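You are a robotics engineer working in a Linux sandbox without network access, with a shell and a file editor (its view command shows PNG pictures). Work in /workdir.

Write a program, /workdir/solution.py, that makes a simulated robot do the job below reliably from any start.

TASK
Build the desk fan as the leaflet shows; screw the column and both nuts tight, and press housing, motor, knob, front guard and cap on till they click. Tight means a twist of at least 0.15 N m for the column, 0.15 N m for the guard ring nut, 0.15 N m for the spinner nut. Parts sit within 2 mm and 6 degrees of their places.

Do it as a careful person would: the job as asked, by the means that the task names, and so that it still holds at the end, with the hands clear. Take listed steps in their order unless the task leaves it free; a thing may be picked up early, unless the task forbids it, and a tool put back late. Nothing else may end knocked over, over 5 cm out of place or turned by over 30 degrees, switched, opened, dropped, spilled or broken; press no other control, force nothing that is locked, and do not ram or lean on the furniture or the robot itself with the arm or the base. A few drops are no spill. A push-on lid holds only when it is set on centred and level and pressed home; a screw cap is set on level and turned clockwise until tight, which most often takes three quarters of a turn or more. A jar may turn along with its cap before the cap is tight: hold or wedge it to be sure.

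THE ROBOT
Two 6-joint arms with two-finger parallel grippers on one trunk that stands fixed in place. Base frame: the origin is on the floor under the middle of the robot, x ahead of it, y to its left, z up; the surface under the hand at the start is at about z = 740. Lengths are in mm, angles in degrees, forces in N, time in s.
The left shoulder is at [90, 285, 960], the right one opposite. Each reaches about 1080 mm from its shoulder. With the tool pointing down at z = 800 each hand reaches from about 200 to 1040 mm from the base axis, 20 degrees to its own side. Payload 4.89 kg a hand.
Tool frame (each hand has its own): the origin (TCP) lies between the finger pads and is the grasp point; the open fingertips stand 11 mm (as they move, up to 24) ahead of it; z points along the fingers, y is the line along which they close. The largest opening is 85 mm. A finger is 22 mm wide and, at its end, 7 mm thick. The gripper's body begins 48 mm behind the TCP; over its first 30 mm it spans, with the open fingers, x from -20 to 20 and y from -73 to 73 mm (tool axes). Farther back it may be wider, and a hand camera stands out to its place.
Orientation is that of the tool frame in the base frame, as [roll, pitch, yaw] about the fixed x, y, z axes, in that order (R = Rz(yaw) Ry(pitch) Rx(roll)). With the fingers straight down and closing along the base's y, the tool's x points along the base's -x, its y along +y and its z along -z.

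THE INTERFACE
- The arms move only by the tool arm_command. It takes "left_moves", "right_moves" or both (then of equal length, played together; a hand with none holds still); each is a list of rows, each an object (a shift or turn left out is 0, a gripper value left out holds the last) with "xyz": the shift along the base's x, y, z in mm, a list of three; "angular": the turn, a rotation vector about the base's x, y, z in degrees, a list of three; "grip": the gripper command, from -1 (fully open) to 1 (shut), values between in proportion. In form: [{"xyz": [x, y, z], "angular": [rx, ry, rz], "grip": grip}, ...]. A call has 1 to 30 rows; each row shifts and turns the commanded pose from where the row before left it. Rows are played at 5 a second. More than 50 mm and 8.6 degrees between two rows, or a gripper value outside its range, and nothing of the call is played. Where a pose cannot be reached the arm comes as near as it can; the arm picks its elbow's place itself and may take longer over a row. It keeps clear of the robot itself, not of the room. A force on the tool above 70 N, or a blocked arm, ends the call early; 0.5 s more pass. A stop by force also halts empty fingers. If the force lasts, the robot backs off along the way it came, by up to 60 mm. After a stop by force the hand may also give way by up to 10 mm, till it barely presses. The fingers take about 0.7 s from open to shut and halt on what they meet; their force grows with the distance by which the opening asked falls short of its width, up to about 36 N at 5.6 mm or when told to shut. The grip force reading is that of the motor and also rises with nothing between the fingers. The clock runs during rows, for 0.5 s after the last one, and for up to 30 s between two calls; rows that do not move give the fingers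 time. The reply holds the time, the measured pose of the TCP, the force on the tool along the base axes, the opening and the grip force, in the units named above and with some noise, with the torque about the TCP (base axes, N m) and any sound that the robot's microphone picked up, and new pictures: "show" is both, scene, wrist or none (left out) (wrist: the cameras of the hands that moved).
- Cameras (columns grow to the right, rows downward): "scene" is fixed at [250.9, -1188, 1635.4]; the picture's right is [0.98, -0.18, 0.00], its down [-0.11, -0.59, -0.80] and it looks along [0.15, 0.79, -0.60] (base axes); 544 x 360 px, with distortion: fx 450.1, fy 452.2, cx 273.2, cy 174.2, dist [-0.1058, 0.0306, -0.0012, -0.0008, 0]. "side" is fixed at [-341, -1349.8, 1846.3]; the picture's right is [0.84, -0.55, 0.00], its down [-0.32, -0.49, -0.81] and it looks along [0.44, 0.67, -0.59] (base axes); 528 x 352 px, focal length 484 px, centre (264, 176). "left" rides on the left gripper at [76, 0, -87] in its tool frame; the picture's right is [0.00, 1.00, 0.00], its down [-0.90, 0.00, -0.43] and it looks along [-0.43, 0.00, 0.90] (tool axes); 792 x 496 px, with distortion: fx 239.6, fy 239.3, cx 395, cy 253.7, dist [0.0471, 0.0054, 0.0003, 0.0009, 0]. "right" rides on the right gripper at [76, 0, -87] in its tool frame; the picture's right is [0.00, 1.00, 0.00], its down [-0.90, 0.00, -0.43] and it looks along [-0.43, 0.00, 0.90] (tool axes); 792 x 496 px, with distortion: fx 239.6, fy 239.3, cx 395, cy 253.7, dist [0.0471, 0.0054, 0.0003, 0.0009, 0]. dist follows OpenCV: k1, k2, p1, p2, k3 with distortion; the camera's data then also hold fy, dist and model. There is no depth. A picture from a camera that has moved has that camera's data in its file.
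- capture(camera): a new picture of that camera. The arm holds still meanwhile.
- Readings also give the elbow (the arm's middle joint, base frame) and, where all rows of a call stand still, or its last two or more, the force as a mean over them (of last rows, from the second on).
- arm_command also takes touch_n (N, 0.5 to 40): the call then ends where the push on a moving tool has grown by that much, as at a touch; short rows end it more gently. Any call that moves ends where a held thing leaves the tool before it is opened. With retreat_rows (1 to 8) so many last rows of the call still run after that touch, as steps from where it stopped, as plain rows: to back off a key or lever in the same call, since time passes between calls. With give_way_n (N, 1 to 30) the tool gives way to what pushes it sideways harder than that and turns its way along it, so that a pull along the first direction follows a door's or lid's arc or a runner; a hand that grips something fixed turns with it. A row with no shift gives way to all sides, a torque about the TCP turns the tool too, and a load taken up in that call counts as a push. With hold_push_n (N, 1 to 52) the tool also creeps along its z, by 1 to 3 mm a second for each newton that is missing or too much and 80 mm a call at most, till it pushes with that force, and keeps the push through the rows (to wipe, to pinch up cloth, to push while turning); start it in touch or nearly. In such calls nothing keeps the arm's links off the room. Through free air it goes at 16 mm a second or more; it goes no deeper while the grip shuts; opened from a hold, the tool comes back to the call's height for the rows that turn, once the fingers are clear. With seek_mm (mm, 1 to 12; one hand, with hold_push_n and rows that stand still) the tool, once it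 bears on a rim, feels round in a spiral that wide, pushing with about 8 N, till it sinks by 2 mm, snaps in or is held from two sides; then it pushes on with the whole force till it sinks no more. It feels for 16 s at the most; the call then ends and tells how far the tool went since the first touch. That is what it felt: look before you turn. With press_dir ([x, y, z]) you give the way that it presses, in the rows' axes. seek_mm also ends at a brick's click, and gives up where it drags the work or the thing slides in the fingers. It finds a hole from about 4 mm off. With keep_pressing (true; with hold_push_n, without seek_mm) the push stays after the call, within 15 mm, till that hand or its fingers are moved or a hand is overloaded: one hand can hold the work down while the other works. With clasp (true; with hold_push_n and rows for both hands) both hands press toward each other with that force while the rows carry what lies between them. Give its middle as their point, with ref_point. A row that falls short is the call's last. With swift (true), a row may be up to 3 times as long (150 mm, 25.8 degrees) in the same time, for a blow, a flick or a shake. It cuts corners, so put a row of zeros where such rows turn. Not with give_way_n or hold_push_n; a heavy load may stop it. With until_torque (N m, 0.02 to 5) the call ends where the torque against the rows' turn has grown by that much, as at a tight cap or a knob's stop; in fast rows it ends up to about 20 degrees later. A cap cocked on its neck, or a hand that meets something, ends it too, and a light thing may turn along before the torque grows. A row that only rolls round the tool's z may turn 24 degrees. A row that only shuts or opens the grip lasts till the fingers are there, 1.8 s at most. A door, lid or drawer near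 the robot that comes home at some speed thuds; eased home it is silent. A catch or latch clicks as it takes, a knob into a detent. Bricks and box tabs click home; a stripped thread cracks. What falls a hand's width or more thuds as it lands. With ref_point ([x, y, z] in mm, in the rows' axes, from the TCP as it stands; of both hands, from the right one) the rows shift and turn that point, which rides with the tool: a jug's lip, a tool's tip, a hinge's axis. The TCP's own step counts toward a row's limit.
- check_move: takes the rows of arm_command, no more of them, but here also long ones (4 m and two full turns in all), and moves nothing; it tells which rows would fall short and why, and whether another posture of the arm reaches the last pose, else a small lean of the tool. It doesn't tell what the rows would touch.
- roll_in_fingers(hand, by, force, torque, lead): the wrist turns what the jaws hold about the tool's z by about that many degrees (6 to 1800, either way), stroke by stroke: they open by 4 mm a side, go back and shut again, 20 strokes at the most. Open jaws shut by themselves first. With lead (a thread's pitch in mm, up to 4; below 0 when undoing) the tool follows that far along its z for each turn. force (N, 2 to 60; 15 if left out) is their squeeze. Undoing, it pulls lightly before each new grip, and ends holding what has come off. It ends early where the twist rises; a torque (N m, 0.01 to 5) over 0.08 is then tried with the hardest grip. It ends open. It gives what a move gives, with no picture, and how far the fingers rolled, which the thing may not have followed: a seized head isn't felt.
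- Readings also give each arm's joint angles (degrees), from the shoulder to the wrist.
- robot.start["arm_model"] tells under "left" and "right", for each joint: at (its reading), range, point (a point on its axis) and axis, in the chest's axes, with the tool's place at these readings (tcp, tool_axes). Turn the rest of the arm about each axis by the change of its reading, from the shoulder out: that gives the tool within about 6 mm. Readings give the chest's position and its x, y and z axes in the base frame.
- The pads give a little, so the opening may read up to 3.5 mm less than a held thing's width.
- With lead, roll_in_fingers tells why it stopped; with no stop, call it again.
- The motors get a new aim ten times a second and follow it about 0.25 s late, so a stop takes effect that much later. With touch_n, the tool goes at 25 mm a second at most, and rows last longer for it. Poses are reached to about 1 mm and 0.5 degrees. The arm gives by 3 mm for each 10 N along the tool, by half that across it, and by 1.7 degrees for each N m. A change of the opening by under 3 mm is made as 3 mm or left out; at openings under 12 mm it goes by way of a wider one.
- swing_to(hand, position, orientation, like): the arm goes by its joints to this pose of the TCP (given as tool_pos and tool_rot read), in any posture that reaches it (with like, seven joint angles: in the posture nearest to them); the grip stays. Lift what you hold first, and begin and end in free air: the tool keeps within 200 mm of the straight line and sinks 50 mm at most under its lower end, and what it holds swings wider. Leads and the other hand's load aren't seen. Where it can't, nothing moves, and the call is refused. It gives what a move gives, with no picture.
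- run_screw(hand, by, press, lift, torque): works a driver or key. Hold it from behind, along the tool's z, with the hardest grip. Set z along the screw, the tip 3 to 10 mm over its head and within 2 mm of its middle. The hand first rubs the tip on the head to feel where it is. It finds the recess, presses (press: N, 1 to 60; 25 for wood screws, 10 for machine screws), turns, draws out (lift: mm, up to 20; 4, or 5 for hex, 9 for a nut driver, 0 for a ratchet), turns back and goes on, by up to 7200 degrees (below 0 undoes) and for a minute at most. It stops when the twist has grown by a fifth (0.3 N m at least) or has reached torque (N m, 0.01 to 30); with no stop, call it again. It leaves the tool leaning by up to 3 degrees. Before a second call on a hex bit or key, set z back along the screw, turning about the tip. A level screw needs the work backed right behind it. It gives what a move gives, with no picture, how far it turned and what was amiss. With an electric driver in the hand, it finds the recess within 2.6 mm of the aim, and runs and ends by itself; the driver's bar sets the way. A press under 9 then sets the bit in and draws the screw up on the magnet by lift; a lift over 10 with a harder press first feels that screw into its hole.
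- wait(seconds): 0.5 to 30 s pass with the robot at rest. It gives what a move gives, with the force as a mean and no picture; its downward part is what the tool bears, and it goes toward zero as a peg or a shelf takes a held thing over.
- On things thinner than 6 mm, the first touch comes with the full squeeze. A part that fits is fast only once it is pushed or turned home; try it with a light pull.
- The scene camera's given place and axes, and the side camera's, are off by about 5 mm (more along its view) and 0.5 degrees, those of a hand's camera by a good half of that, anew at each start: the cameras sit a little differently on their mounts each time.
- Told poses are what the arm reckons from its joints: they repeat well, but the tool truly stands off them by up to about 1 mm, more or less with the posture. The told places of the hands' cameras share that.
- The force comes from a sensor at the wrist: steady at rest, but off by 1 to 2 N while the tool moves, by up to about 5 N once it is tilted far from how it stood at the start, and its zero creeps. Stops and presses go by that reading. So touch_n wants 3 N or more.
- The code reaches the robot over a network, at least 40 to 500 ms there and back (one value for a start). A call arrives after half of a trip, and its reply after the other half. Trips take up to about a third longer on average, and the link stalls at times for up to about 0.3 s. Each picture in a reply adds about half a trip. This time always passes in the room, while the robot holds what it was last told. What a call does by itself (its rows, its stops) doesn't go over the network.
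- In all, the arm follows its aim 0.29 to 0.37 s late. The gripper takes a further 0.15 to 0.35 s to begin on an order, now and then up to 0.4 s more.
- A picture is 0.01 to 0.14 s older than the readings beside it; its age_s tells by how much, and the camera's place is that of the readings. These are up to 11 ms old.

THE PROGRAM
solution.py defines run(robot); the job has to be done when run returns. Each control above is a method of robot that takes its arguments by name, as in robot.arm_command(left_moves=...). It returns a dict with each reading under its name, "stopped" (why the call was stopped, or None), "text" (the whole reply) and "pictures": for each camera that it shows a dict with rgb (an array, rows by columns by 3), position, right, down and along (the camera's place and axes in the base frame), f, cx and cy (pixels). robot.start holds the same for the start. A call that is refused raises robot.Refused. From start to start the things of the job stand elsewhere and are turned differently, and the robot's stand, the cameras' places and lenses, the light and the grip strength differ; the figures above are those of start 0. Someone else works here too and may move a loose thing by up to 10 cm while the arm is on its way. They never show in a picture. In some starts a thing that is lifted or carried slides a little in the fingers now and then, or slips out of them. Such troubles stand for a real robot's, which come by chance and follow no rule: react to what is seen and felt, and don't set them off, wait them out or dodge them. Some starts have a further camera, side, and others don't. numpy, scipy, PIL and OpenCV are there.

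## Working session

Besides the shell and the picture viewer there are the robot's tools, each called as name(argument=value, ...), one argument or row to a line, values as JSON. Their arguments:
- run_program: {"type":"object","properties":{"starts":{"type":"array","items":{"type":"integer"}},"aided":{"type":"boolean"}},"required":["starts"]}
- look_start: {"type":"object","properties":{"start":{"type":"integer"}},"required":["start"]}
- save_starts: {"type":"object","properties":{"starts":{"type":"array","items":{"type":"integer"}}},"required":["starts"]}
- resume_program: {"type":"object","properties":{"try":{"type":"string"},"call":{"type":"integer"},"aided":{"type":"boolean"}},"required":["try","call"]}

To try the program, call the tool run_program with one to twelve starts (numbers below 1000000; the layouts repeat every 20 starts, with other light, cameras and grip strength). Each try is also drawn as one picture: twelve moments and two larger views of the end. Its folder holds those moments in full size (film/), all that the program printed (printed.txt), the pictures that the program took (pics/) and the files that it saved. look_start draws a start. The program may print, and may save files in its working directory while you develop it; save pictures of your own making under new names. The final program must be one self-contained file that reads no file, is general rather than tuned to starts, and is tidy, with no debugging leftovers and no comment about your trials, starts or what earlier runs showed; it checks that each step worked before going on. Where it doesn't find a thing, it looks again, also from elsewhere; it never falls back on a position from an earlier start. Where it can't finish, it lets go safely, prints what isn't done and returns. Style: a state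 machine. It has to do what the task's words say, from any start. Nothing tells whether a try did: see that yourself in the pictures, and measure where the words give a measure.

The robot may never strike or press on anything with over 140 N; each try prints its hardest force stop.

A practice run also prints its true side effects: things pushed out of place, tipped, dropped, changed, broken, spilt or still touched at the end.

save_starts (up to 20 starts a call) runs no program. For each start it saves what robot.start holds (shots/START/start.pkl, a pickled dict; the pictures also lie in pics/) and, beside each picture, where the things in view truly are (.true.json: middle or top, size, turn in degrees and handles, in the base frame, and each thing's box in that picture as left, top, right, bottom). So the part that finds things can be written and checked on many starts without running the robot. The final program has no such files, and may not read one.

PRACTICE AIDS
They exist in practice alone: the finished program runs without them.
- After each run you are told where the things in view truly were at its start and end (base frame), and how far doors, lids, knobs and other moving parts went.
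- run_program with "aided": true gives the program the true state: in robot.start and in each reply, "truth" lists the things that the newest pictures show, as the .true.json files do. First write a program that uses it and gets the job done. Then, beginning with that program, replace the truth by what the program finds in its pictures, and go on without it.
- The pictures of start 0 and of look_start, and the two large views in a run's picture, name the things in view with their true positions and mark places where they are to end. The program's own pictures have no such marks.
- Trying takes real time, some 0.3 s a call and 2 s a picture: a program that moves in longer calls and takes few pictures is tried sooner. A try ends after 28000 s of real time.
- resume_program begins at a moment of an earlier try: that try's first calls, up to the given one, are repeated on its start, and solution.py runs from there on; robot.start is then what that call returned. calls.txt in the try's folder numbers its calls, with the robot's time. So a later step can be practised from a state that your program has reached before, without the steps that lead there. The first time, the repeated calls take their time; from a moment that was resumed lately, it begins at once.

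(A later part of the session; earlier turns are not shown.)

View /tmp/ov0.png

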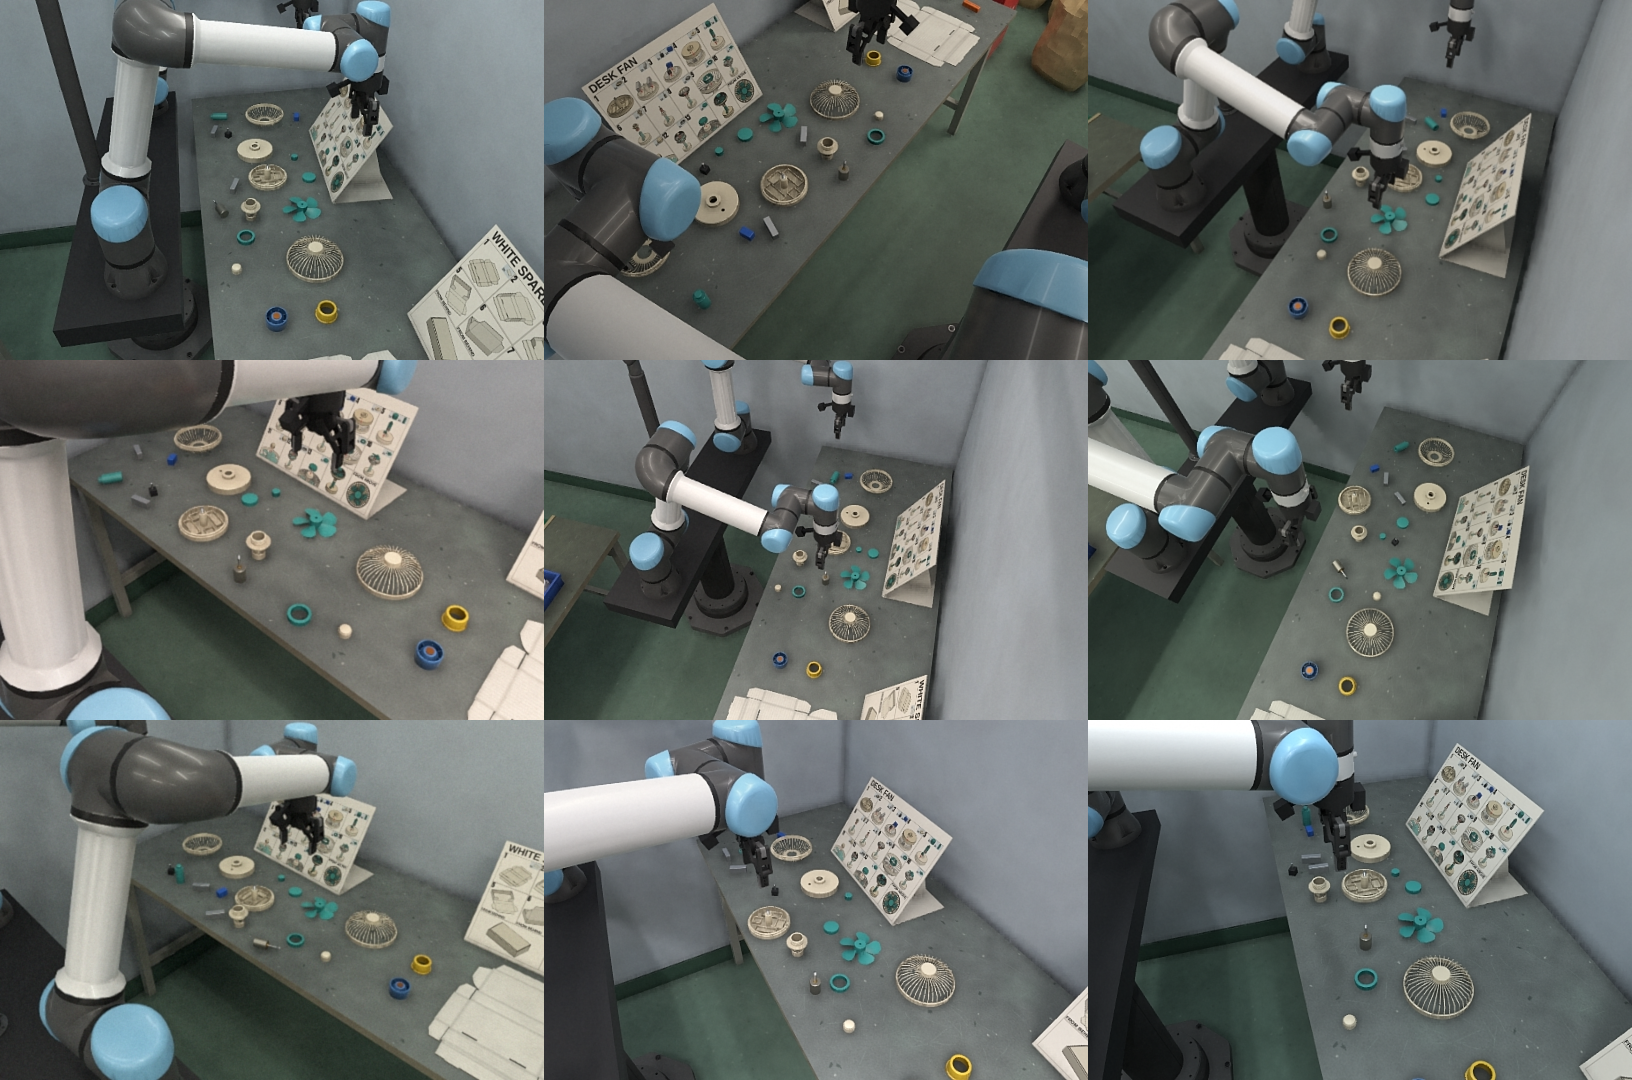

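View /tmp/ov9.png

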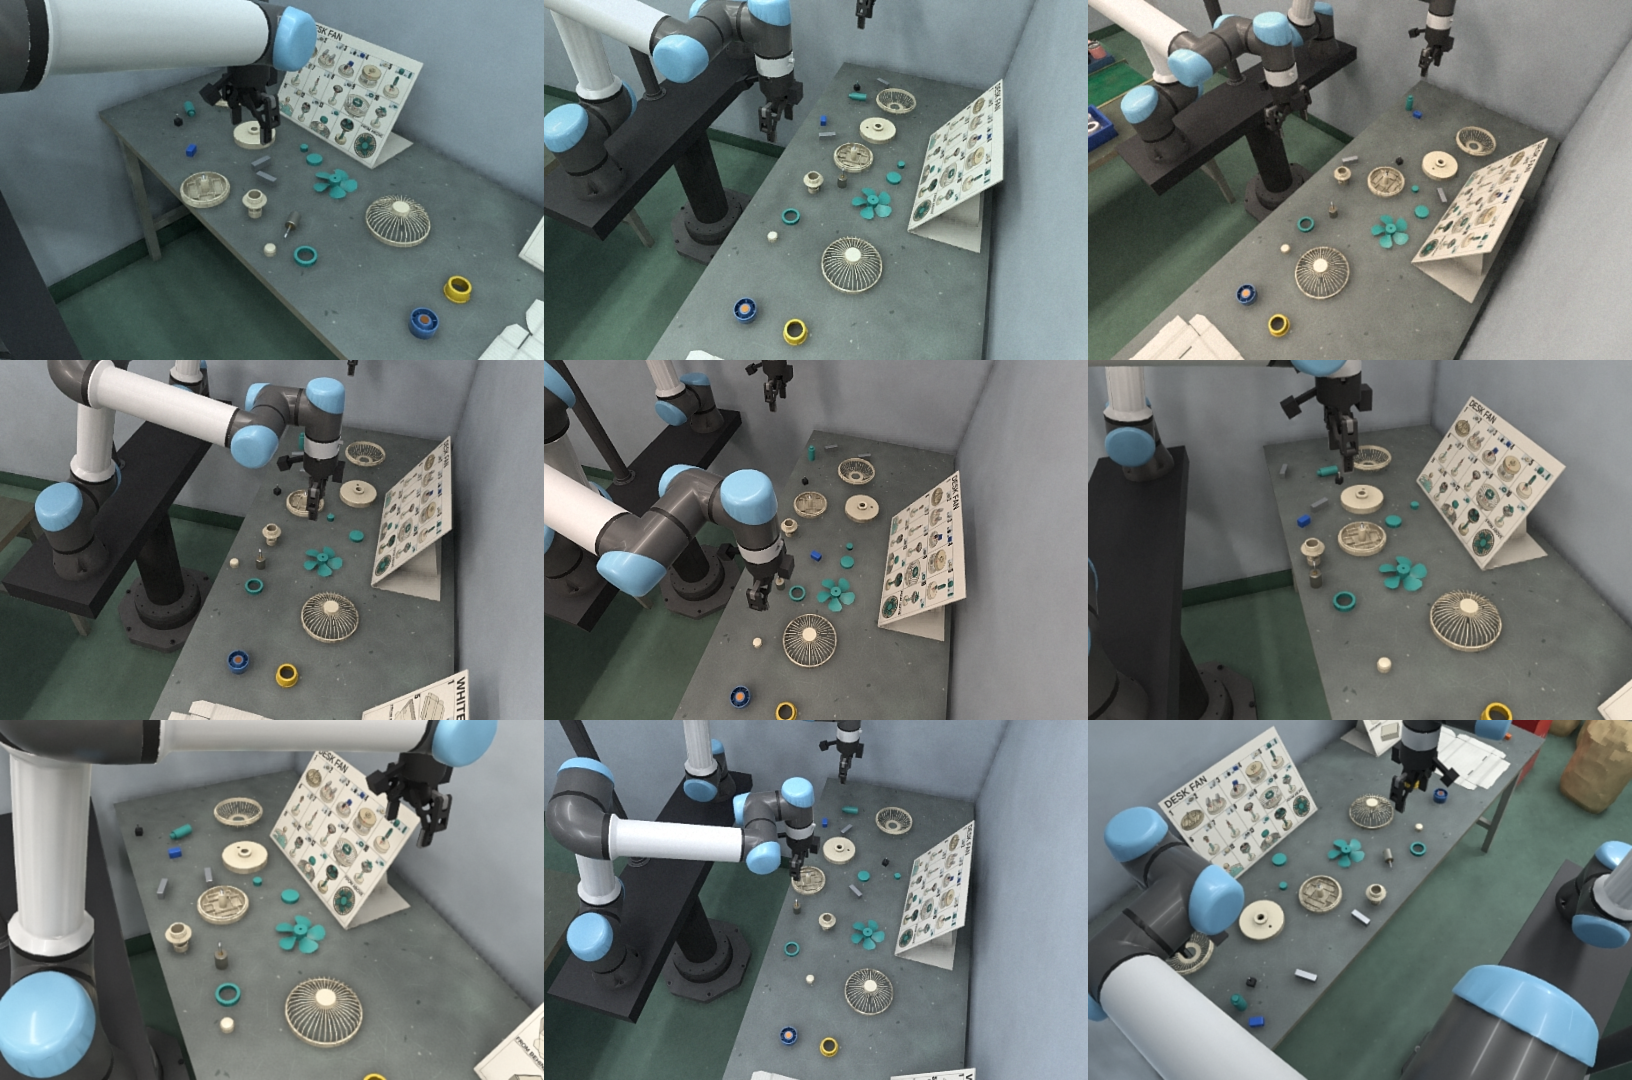

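```bash
mkdir -p /workdir/dev; cd /workdir; cat > dev/cam.py <<'E'
import numpy as np, cv2, json, pickle
class Cam:
    def __init__(s,d,rgb=None):
        s.p=np.array(d['position'],float); s.R=np.array([d['right'],d['down'],d['along']],float)
        u,_,v=np.linalg.svd(s.R); s.R=u@v
        s.K=np.array([[d['f'],0,d['cx']],[0,d.get('fy',d['f']),d['cy']],[0,0,1]]); s.dist=np.array(d.get('dist',[0]*5),float)
        s.rgb=d.get('rgb',rgb)
    def proj(s,P):
        P=np.asarray(P,float); c=(P-s.p)@s.R.T; x=c[...,0]/c[...,2]; y=c[...,1]/c[...,2]; r=x*x+y*y
        k1,k2,p1,p2,k3=s.dist; g=1+k1*r+k2*r*r+k3*r**3
        xd=x*g+2*p1*x*y+p2*(r+2*x*x); yd=y*g+p1*(r+2*y*y)+2*p2*x*y
        return np.stack([s.K[0,0]*xd+s.K[0,2],s.K[1,1]*yd+s.K[1,2]],-1)
    def ray(s,uv):
        uv=np.asarray(uv,float).reshape(-1,1,2)
        n=cv2.undistortPointsIter(uv,s.K,s.dist,None,None,(3,50,1e-9)).reshape(-1,2)
        d=np.c_[n,np.ones(len(n))]@s.R; return d/np.linalg.norm(d,axis=1)[:,None]
    def onz(s,uv,z):
        d=s.ray(uv); return s.p+d*((z-s.p[2])/d[:,2])[:,None]
    def ortho(s,c,z,half,res):
        n=int(2*half/res); g=(np.arange(n)-(n-1)/2)*res
        X,Y=np.meshgrid(c[0]+g,c[1]-g); uv=s.proj(np.stack([X,Y,np.full_like(X,z)],-1)).astype(np.float32)
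        return cv2.remap(s.rgb,uv[...,0],uv[...,1],cv2.INTER_CUBIC)
def load(path):
    path=path.replace('.png','')
    return Cam(json.load(open(path+'.json')),cv2.imread(path+'.png')[...,::-1].copy())
def tri(obs):
    A=np.zeros((3,3));b=np.zeros(3)
    for c,uv in obs:
        d=c.ray(uv)[0]; M=np.eye(3)-np.outer(d,d); A+=M; b+=M@c.p
    return np.linalg.solve(A,b)
E
python3 -c "
import sys; sys.path.insert(0,'dev')
from cam import *
r=load('shots/0/pics/000_right'); l=load('shots/0/pics/000_left'); s=load('shots/0/pics/000_scene')
print(r.onz([(433,171)],740), l.onz([(275,185)],740), r.onz([(419,273)],740), l.onz([(291,284)],740))
print(tri([(r,(449,384)),(s,(394,127))]))
"
```

```text
[[ 626.8196681  -189.15956766  740.        ]] [[654.93375419 224.32999238 740.        ]] [[ 813.95951606 -203.10639159  740.        ]] [[843.05939198 214.11901813 740.        ]]
[ 773.71330978 -202.99775399 1002.55659022]
```

```bash
cd /workdir; cat > dev/lib0.py <<'E'
import numpy as np, cv2, time, os
from scipy.spatial.transform import Rotation as Rot
def Rz(a): return Rot.from_euler('z',a,degrees=True).as_matrix()
def Ry(a): return Rot.from_euler('y',a,degrees=True).as_matrix()
def Rx(a): return Rot.from_euler('x',a,degrees=True).as_matrix()
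DOWN=np.diag([-1.,1,-1])
class Bot:
    def __init__(s,robot): s.r=robot; s.last=robot.start
    def pose(s,h): return np.array(s.last[h+'_tool_pos'],float), Rot.from_euler('xyz',s.last[h+'_tool_rot'],degrees=True).as_matrix()
    def cmd(s,h,rows,**k):
        s.last=s.r.arm_command(**{h+'_moves':rows},**k); return s.last
    def rows(s,h,p,R=None,step=40,ang=8,grip=None,rv=None):
        p0,R0=s.pose(h); d=np.array(p,float)-p0
        if rv is None: rv=np.zeros(3) if R is None else Rot.from_matrix(R@R0.T).as_rotvec(degrees=True)
        n=int(max(1,np.ceil(np.linalg.norm(d)/step),np.ceil(np.linalg.norm(rv)/ang)))
        row={'xyz':(d/n).tolist(),'angular':(np.array(rv)/n).tolist()}
        if grip is not None: row['grip']=grip
        return [dict(row) for _ in range(n)]
    def go(s,h,p,R=None,step=40,ang=8,grip=None,rv=None,**k):
        rows=s.rows(h,p,R,step,ang,grip,rv)
        while rows:
            r=s.cmd(h,rows[:30],**k); rows=rows[30:]
            if r['stopped']: print('STOP',r['stopped']); break
        return r
    def rep(s,h,tag=''):
        l=s.last; print(tag,'t',l['time'],l[h+'_tool_pos'],l[h+'_tool_rot'],'F',l[h+'_force'],'T',l[h+'_wrist_torque'],'gap',l[h+'_finger_gap'],l[h+'_grasp_force'],'J',l[h+'_joint angles'],l['stopped'])
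E
cat > dev/e1.py <<'E'
def run(robot):
    b=Bot(robot); print(os.getcwd(), os.listdir('.'), os.path.exists('/workdir/dev'))
    print([m for m in dir(robot) if not m.startswith('_')])
    print(robot.start.get('truth'))
    A=np.array([626.8,-189.2,740]);B=np.array([654.9,224.3,740]);C=np.array([773.7,-203,1002.6])
    u=(B-A)/np.linalg.norm(B-A); v=C-A; v-=u*(u@v); v/=np.linalg.norm(v); n=np.cross(v,u)
    if n[2]<0:n=-n
    b.go('left',[500,450,1080])
    h='right'
    b.go(h,[520,-150,1000],grip=0.0); b.rep(h)
    z=-n; x=-v; R=np.c_[x,np.cross(z,x),z]
    k=0
    for vv in (255,185,130):
        for uu in ((45,125,205,285,365) if k%2==0 else (365,285,205,125,45)):
            p=A+u*uu+v*(vv+60)+n*45
            t=time.time()
            r=b.go(h,p,R,show='wrist'); b.rep(h,str(np.round(p,1))); print(time.time()-t)
        k+=1
    print(r['text'])
E
cat dev/lib0.py dev/e1.py > solution.py
```

```text
(no output)
```

run_program(
  starts=[0],
  aided=true,
)

```text
start 0: the program ran to its end; ended at 25 s after 17 calls; force stops 0; side effects: none; picture: runs/002_start0/film.png
truly, at the start (base frame, mm): desk fan base middle [450.0, -33.0, 769.0], turned -89.0 degrees; ballast weight middle [339.0, -62.0, 751.0], turned 157.0 degrees; ballast weight middle [302.0, 280.0, 751.0], turned 162.0 degrees; battery pack middle [628.0, 326.0, 751.0], turned -106.0 degrees; speed switch middle [350.0, 250.0, 759.0], turned -135.0 degrees; base cover middle [432.0, 127.0, 755.0], turned 163.0 degrees; rear guard middle [502.0, 337.0, 760.0], turned -94.0 degrees; propeller middle [522.0, -201.0, 752.0], turned 94.0 degrees; column middle [327.0, 384.0, 754.0], turned 167.0 degrees; speed knob middle [560.0, 62.0, 747.0], turned -107.0 degrees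; motor housing middle [370.0, -206.0, 770.0], turned -90.0 degrees; desk fan motor middle [281.0, -158.0, 754.0], turned 111.0 degrees; guard ring nut middle [343.0, -291.0, 746.0], turned -89.0 degrees; spinner nut middle [303.0, -401.0, 749.0], turned -116.0 degrees; front guard middle [510.0, -405.0, 767.0], turned -61.0 degrees; hub cap middle [582.0, -58.0, 747.0], turned -85.0 degrees
truly, at the end (base frame, mm): desk fan base middle [450.0, -33.0, 769.0], turned -89.0 degrees; ballast weight middle [339.0, -62.0, 751.0], turned 157.0 degrees; ballast weight middle [302.0, 280.0, 751.0], turned 162.0 degrees; battery pack middle [628.0, 326.0, 751.0], turned -106.0 degrees; speed switch middle [350.0, 250.0, 759.0], turned -135.0 degrees; base cover middle [432.0, 127.0, 755.0], turned 163.0 degrees; rear guard middle [502.0, 337.0, 760.0], turned -94.0 degrees; propeller middle [522.0, -201.0, 752.0], turned 94.0 degrees; column middle [327.0, 384.0, 754.0], turned 167.0 degrees; speed knob middle [560.0, 62.0, 747.0], turned -107.0 degrees; motor housing middle [370.0, -206.0, 770.0], turned -90.0 degrees; desk fan motor middle [281.0, -158.0, 754.0], turned 111.0 degrees; guard ring nut middle [343.0, -291.0, 746.0], turned -89.0 degrees; spinner nut middle [303.0, -401.0, 749.0], turned -116.0 degrees; front guard middle [510.0, -405.0, 767.0], turned -61.0 degrees; hub cap middle [582.0, -58.0, 747.0], turned -85.0 degrees
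726.7  89.7 975.6] t 15.1 [726.6, 89.7, 975.4] [179.6, 60.6, 176.0] F [1.9, 0.5, 1.2] T [0.0, 0.26, 0.01] gap 42.0 0.1 J [37.8, 46.6, 0.0, 80.8, 180.5, 125.1, 23.5] None
0.7662982940673828
[721.3   9.9 975.6] t 16.4 [720.3, 10.0, 975.8] [-179.4, 61.1, 176.5] F [2.1, 0.0, 1.0] T [0.05, 0.27, 0.09] gap 42.0 0.1 J [32.5, 40.9, 0.0, 92.9, 189.3, 121.5, 19.4] None
0.746347188949585
[715.8 -70.  975.6] t 17.9 [715.8, -70.5, 975.1] [179.8, 60.7, 175.9] F [1.6, 1.0, 1.0] T [-0.04, 0.23, -0.03] gap 42.0 0.2 J [25.8, 35.7, 0.0, 103.3, 196.2, 115.6, 15.7] None
0.7732186317443848
[ 710.4 -149.8  975.6] t 19.3 [710.4, -149.9, 975.6] [-179.9, 60.4, 176.3] F [1.6, 0.8, 1.2] T [-0.02, 0.26, -0.01] gap 42.0 0.1 J [18.0, 31.1, 0.0, 112.1, 201.8, 108.8, 11.1] None
0.8098540306091309
[ 683.5 -148.   927.7] t 20.4 [683.3, -147.6, 927.9] [-179.9, 60.9, 175.9] F [2.0, 0.4, 1.5] T [0.02, 0.31, 0.04] gap 42.0 0.0 J [19.5, 35.6, 0.0, 116.1, 210.5, 110.6, 12.0] None
0.7049391269683838
[689.  -68.1 927.7] t 21.5 [689.3, -67.9, 926.9] [-179.8, 60.8, 176.3] F [2.0, 0.2, 1.5] T [0.03, 0.29, 0.05] gap 42.0 0.1 J [27.3, 39.4, 0.0, 107.2, 203.5, 116.8, 16.3] None
0.6955807209014893
[694.4  11.7 927.7] t 22.7 [694.5, 11.8, 928.1] [-179.9, 60.3, 176.2] F [2.0, 0.2, 1.2] T [0.02, 0.26, 0.05] gap 42.0 0.0 J [33.8, 43.4, 0.0, 96.9, 194.5, 122.1, 20.9] None
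0.6890740394592285
[699.8  91.5 927.7] t 23.8 [700.4, 91.6, 928.1] [-179.9, 60.8, 176.2] F [2.2, 0.3, 1.5] T [0.02, 0.3, 0.04] gap 42.0 0.1 J [39.4, 49.2, 0.0, 84.6, 186.2, 126.8, 24.6] None
0.6844375133514404
[705.2 171.3 927.7] t 24.9 [705.1, 170.9, 927.5] [-179.8, 60.7, 176.3] F [2.2, -0.2, 1.3] T [0.07, 0.29, 0.1] gap 42.0 0.1 J [44.0, 55.8, 0.0, 70.1, 176.0, 130.4, 28.3] None
0.7721002101898193
time: 24.9
left_tool_pos: [500.1, 450.5, 1080.2]
left_tool_rot: [179.9, 0.0, 180.0]
left_force: [-0.4, -0.3, 0.4]
left_wrist_torque: [0.04, -0.07, -0.01]
left_finger_gap: 85.2
left_grasp_force: 0.0
left_joint angles: [-21.6, -9.2, 0.0, 107.6, 98.5, 90.1, -21.6]
left_elbow: [0.1, 388.9, 1379.9]
right_tool_pos: [705.1, 170.9, 927.5]
right_tool_rot: [-179.8, 60.7, 176.3]
right_force: [2.2, -0.2, 1.3]
right_wrist_torque: [0.07, 0.29, 0.1]
right_finger_gap: 42.0
right_grasp_force: 0.1
right_joint angles: [44.0, 55.8, 0.0, 70.1, 176.0, 130.4, 28.3]
right_elbow: [308.2, -171.2, 1199.1]
right joints allow a turn about the tool's z of: [140.0, -200.0]
chest position: [0.0, -0.1, 959.9]
chest axes: [[1.0, 0.0, 0.0], [0.0, 1.0, 0.0001], [0.0, -0.0001, 1.0]]
```

```bash
cd /workdir; ls runs/002_start0 runs/002_start0/pics runs/002_start0/film; head -c 5000 runs/002_start0/printed.txt; cat runs/002_start0/calls.txt | cut -c1-200
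```

```text
runs/002_start0:
calls.txt
film
film.png
pics
printed.txt
solution.py

runs/002_start0/film:
00_0s.png
01_0s.png
02_6s.png
03_6s.png
04_12s.png
05_12s.png
06_18s.png
07_18s.png
08_24s.png
09_24s.png
10_25s.png
11_25s.png

runs/002_start0/pics:
000_left.json
000_left.png
000_right.json
000_right.png
000_scene.json
000_scene.png
000_side.json
000_side.png
003_right.json
003_right.png
005_right.json
005_right.png
006_right.json
006_right.png
007_right.json
007_right.png
008_right.json
008_right.png
010_right.json
010_right.png
011_right.json
011_right.png
012_right.json
012_right.png
013_right.json
013_right.png
015_right.json
015_right.png
016_right.json
016_right.png
017_right.json
017_right.png
018_right.json
018_right.png
019_right.json
019_right.png
021_right.json
021_right.png
/workdir/runs/002_start0 ['.link', 'solution.py', 'printed.txt', 'pics'] True
['Refused', 'start']
[{'name': 'desk fan base', 'centre': [450.0, -33.0, 769.0], 'size': [124.0, 124.0, 58.0], 'yaw': -89.0, 'tilt': 0, 'foot_top_z': [740.0, 798.0]}, {'name': 'ballast weight', 'centre': [339.0, -62.0, 751.0], 'size': [16.0, 56.0, 22.0], 'yaw': 157.0, 'tilt': 0, 'foot_top_z': [740.0, 762.0]}, {'name': 'ballast weight', 'centre': [302.0, 280.0, 751.0], 'size': [16.0, 56.0, 22.0], 'yaw': 162.0, 'tilt': 0, 'foot_top_z': [740.0, 762.0]}, {'name': 'battery pack', 'centre': [628.0, 326.0, 751.0], 'size': [34.0, 20.0, 22.0], 'yaw': -106.0, 'tilt': 0, 'foot_top_z': [740.0, 762.0]}, {'name': 'speed switch', 'centre': [350.0, 250.0, 759.0], 'size': [20.0, 20.0, 39.0], 'yaw': -135.0, 'tilt': 0, 'foot_top_z': [740.0, 779.0]}, {'name': 'base cover', 'centre': [432.0, 127.0, 755.0], 'size': [124.0, 124.0, 30.0], 'yaw': 163.0, 'tilt': 0, 'foot_top_z': [740.0, 770.0]}, {'name': 'rear guard', 'centre': [502.0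, 337.0, 760.0], 'size': [148.0, 148.0, 40.0], 'yaw': -94.0, 'tilt': 0, 'foot_top_z': [740.0, 780.0]}, {'name': 'propeller', 'centre': [522.0, -201.0, 752.0], 'size': [114.0, 112.0, 24.0], 'yaw': 94.0, 'tilt': 0, 'foot_top_z': [740.0, 764.0]}, {'name': 'column', 'centre': [327.0, 384.0, 754.0], 'size': [28.0, 28.0, 66.0], 'yaw': 167.0, 'tilt': 90, 'foot_top_z': [740.0, 768.0]}, {'name': 'speed knob', 'centre': [560.0, 62.0, 747.0], 'size': [22.0, 22.0, 15.0], 'yaw': -107.0, 'tilt': 0, 'foot_top_z': [740.0, 755.0]}, {'name': 'motor housing', 'centre': [370.0, -206.0, 770.0], 'size': [56.0, 56.0, 60.0], 'yaw': -90.0, 'tilt': 0, 'foot_top_z': [740.0, 800.0]}, {'name': 'desk fan motor', 'centre': [281.0, -158.0, 754.0], 'size': [28.0, 28.0, 76.0], 'yaw': 111.0, 'tilt': 90, 'foot_top_z': [740.0, 768.0]}, {'name': 'guard ring nut', 'centre': [343.0, -291.0, 746.0], 'size': [49.0, 49.0, 13.0], 'yaw': -89.0, 'tilt': 0, 'foot_top_z': [740.0, 753.0]}, {'name': 'spinner nut', 'centre': [303.0, -401.0, 749.0], 'size': [26.0, 26.0, 18.0], 'yaw': -116.0, 'tilt': 0, 'foot_top_z': [740.0, 758.0]}, {'name': 'front guard', 'centre': [510.0, -405.0, 767.0], 'size': [149.0, 149.0, 54.0], 'yaw': -61.0, 'tilt': 0, 'foot_top_z': [740.0, 794.0]}, {'name': 'hub cap', 'centre': [582.0, -58.0, 747.0], 'size': [44.0, 44.0, 13.0], 'yaw': -85.0, 'tilt': 0, 'foot_top_z': [740.0, 753.0]}]
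 t 3.4 [519.9, -150.2, 1000.5] [180.0, 0.2, 179.9] F [0.6, -0.3, 0.0] T [0.05, 0.07, 0.0] gap 42.0 0.0 J [15.9, 6.7, 0.0, 104.2, 111.1, 90.0, 15.9] None
[ 744.6 -152.1 1036.7] t 5.6 [743.6, -151.4, 1036.6] [-179.6, 60.5, 176.7] F [1.3, 0.6, 1.4] T [-0.01, 0.21, 0.0] gap 42.0 0.0 J [16.8, 27.5, 0.0, 105.4, 191.7, 107.8, 10.3] None
1.056318759918213
[ 750.   -72.3 1036.7] t 7.0 [750.2, -72.6, 1035.9] [179.6, 60.6, 175.6] F [2.1, -0.3, 1.4] T [0.08, 0.3, 0.1] gap 42.0 0.0 J [24.1, 32.5, 0.0, 96.7, 186.6, 114.2, 14.9] None
0.7749300003051758
[ 755.5    7.5 1036.7] t 8.3 [756.1, 8.2, 1037.1] [179.8, 60.9, 175.7] F [1.8, 0.2, 0.9] T [0.03, 0.2, 0.06] gap 42.0 0.0 J [30.6, 38.3, 0.0, 86.0, 180.2, 119.8, 18.7] None
0.7880847454071045
[ 760.9   87.3 1036.7] t 10.3 [761.3, 86.7, 1036.6] [-179.4, 60.8, 177.1] F [1.6, 0.0, 0.9] T [0.04, 0.21, 0.08] gap 42.0 0.1 J [35.9, 44.8, 0.0, 73.9, 172.8, 123.8, 21.6] None
0.8586766719818115
[ 766.3  167.2 1036.7] t 11.8 [766.0, 166.1, 1037.1] [179.9, 60.5, 175.6] F [1.8, -0.1, 1.0] T [0.04, 0.22, 0.11] gap 42.0 0.1 J [40.6, 52.9, 0.0, 57.8, 162.1, 127.9, 26.2] None
0.7889344692230225
[732.1 169.5 975.6] t 13.8 [732.9, 170.6, 976.1] [179.7, 60.5, 176.0] F [2.4, 0.3, 1.3] T [0.01, 0.3, 0.05] gap 42.0 0.0 J [42.4, 54.1, 0.0, 65.2, 170.1, 128.9, 27.3] None
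0.9133956432342529
[726.7  89.7 975.6] t 15.1 [726.6, 89.7, 975.4] [179.6, 60.6, 176.0] F [1.9, 0.5, 1.2] T [0.0, 0.26, 0.01] gap 42.0 0.1 J [37.8, 46.6, 0.0, 80.8, 180.5, 125.1, 23.5] None
0.7662982940673828
[721.3   9.9 975.6] t 16.4 [720.3, 10.0, 975.8] [-179.4, 61.1, 176.5] F [2.1, 0.0, 1.0] T [0.05, 0.27, 0.09] gap 42.0 0.1 J [32.5, 40.9, 0.0, 92.9, 189.3, 121.5, 19.4] None
0.746347188949585
[715.8 -70.  975.6] t 17.9 [715.8, -70.5, 975.1] [179.8, 60.7, 175.9] F [1.6, 1.0, 1.0] T [-0.04, 0.23, -0.03] gap 42.0 0.2 J [25.8, 35.7, 0.0, 103.3, 196.2, 115.6, 15.7] None
0.7732186317443848
[ 710.4 -149.8  975.6] t 19.3 [710.4, -149.9, 975.6] [-179.9, 60.4, 176.3] F [1.6, 0.8, 1.2] T [-0.02, 0.26, -0.01] gap 42.0 0.1 J [18.0, 31.1, 0.0, 112.1, 201.8, 108.8, 11.1] None
0.8098540306091309
[ 683.5 -148.   927.7] t 20.4 [683.3, -147.6, 927.9] [-179.9, 60.9, 175.9] F [2.0, 0.4, 1.5] T [0.02, 0.31, 0.04] gap 42.0 0.0 J [19.5, 35.6, 0.0, 116.1, 210.5, 110.6, 12.0] None
0.7049391269683838
[689.  -68.1 927.7] t 21.5 [689.3, -67.9, 926.9] [-179.8, 60.8, 176.3] F [2.0, 0.2, 1.5] T [0.03, 0.29, 0.05] gap 42.0 0.1 J [27.3, 39.4, 0.0, 107.2, 203.5, 116.8, 16.3] None
0.6955807209014893
[694.4  11.7 927.7] t 22.7 [694.5, 11.8, 928.1] [-179.9, 60.3, 176.2] F [2.0, 0.2, 1.2] T [0.02, 0.26, 0.05] gap 42.0 0.0 J [33.8, 41 1.7 s arm_command
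2 3.4 s arm_command
3 5.6 s arm_command
4 7.0 s arm_command
5 8.3 s arm_command
6 10.3 s arm_command
7 11.8 s arm_command
8 13.8 s arm_command
9 15.1 s arm_command
10 16.4 s arm_command
11 17.9 s arm_command
12 19.3 s arm_command
13 20.4 s arm_command
14 21.5 s arm_command
15 22.7 s arm_command
16 23.8 s arm_command
17 24.9 s arm_command
```

View /workdir/runs/002_start0/film.png

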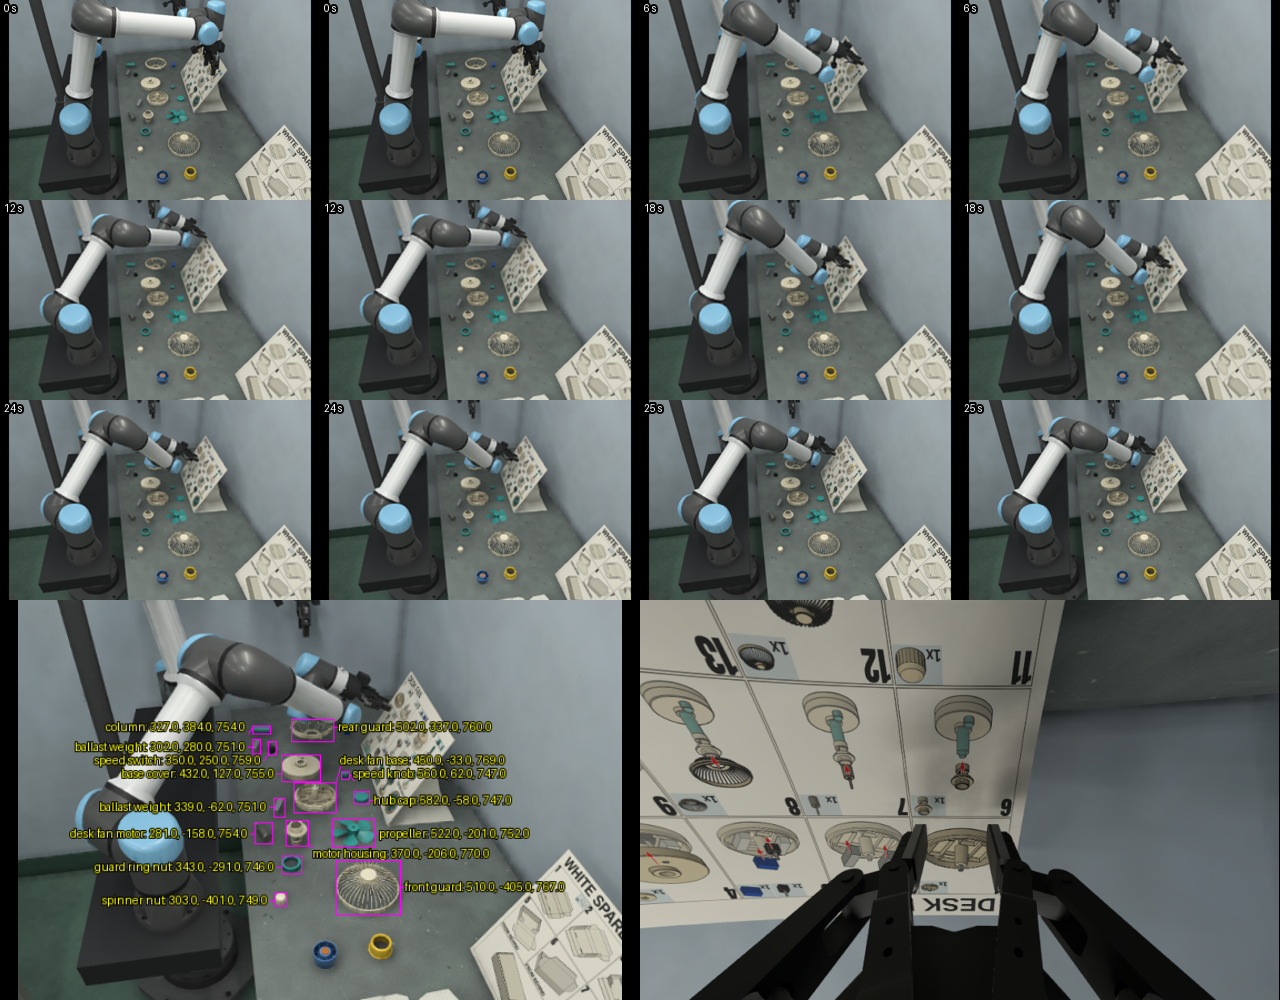

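```bash
cd /workdir; cat > /tmp/mos.py <<'E'
import sys,glob; sys.path.insert(0,'dev')
from cam import *
A=np.array([626.8,-189.2,740]);B=np.array([654.9,224.3,740]);C=np.array([773.7,-203,1002.6])
u=(B-A)/np.linalg.norm(B-A); v=C-A; v-=u*(u@v); v/=np.linalg.norm(v)
fs=sorted(glob.glob('runs/002_start0/pics/*right.png'))[1:]
res=0.2
U,V=np.meshgrid(np.arange(420,-8,-res),np.arange(305,-5,-res))
P=A+U[...,None]*u+V[...,None]*v
best=np.full(U.shape,1e9); out=np.zeros(U.shape+(3,),np.uint8)
for f in fs:
    c=load(f); uv=c.proj(P).astype(np.float32)
    im=cv2.remap(c.rgb,uv[...,0],uv[...,1],cv2.INTER_CUBIC)
    d=np.hypot(uv[...,0]-395,uv[...,1]-130); d[(uv[...,1]>275)|(uv[...,1]<1)|(uv[...,0]<1)|(uv[...,0]>790)]=1e9
    m=d<best; out[m]=im[m]; best[m]=d[m]
cv2.imwrite('/tmp/leaf.png',out[...,::-1]); print(out.shape)
cv2.imwrite('/tmp/leaf1.png',out[100:680,:,::-1]);cv2.imwrite('/tmp/leaf2.png',out[600:1150,:,::-1]);cv2.imwrite('/tmp/leaf3.png',out[1050:,:,::-1])
E
python3 /tmp/mos.py
```

```text
(1550, 2140, 3)
```

View /tmp/leaf.png

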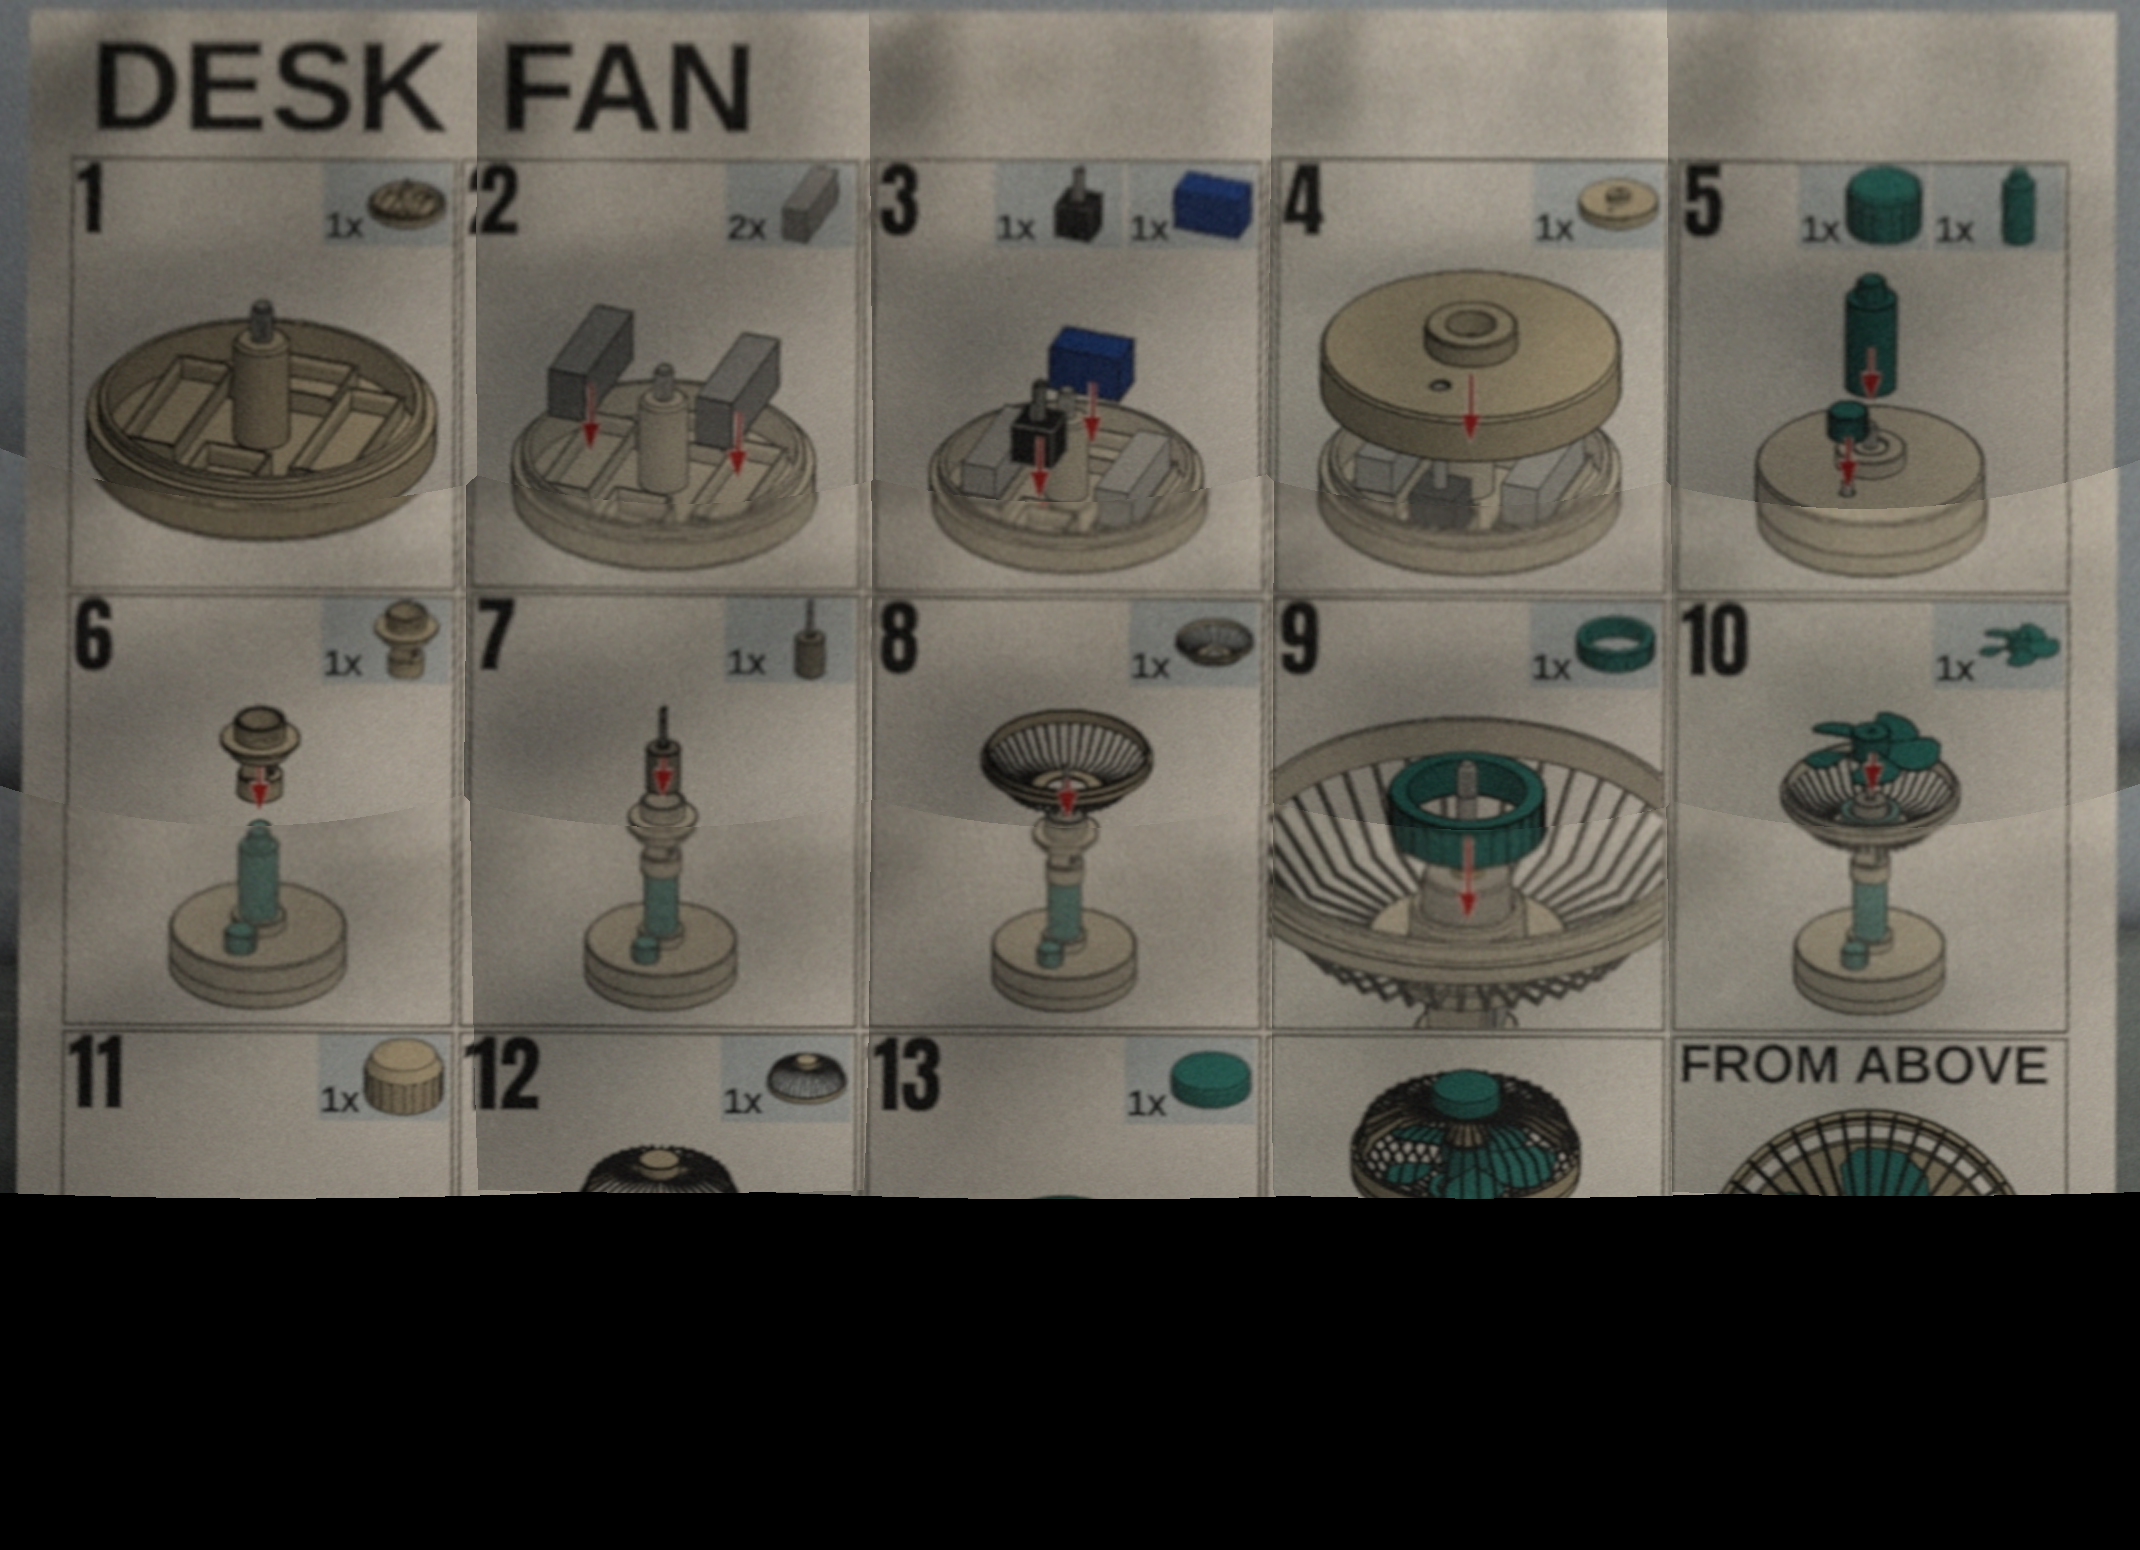

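```bash
cd /workdir; cat > dev/e2.py <<'E'
import json
def run(robot):
    b=Bot(robot); T=robot.start['truth']
    A=np.array([626.8,-189.2,740]);B=np.array([654.9,224.3,740]);C=np.array([773.7,-203,1002.6])
    u=(B-A)/np.linalg.norm(B-A); v=C-A; v-=u*(u@v); v/=np.linalg.norm(v); n=np.cross(v,u)
    def shot(h,name,p,R,**k):
        b.go(h,p,R,**k); b.cmd(h,[{}],show='wrist'); pic=b.last['pictures'][h]
        cv2.imwrite(name+'.png',pic['rgb'][...,::-1]); json.dump({k:(x.tolist() if hasattr(x,'tolist') else x) for k,x in pic.items() if k!='rgb'},open(name+'.json','w')); b.rep(h,name)
    b.go('left',[450,480,1080])
    h='right'
    b.go(h,[520,-150,900])
    for i,uu in enumerate((45,125,205,285,365)):
        shot(h,f'leaf{i}',A+u*uu+np.array([5,0,85]),Ry(-15)@DOWN,grip=0)
    b.go(h,[560,100,900],DOWN,grip=-1)
    for h,sel in (('right',lambda y:y<100),('left',lambda y:y>=100)):
        for j,t in enumerate(T):
            c=np.array(t['centre']); 
            if not sel(c[1]): continue
            top=t['foot_top_z'][1]; nm=t['name'].replace(' ','_')+str(j)
            z=max(top+25,800)
            for k,a in enumerate((-75,0,75)):
                off=Rz(a)@np.array([25.,0,0])
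                p0,_=b.pose(h)
                if k==0: b.go(h,[p0[0],p0[1],850]); b.go(h,[c[0],c[1],850])
                shot(h,f'{nm}_{k}',[c[0]+off[0]*(c[0]<540),c[1]+off[1],max(z,830 if t['size'][0]<100 else 835)],Rz(a)@DOWN)
        p0,_=b.pose(h); b.go(h,[p0[0],p0[1],950],DOWN); b.go(h,[450,-450 if h=='right' else 450,1000])
E
cat dev/lib0.py dev/e2.py > solution.py
```

```text
(no output)
```

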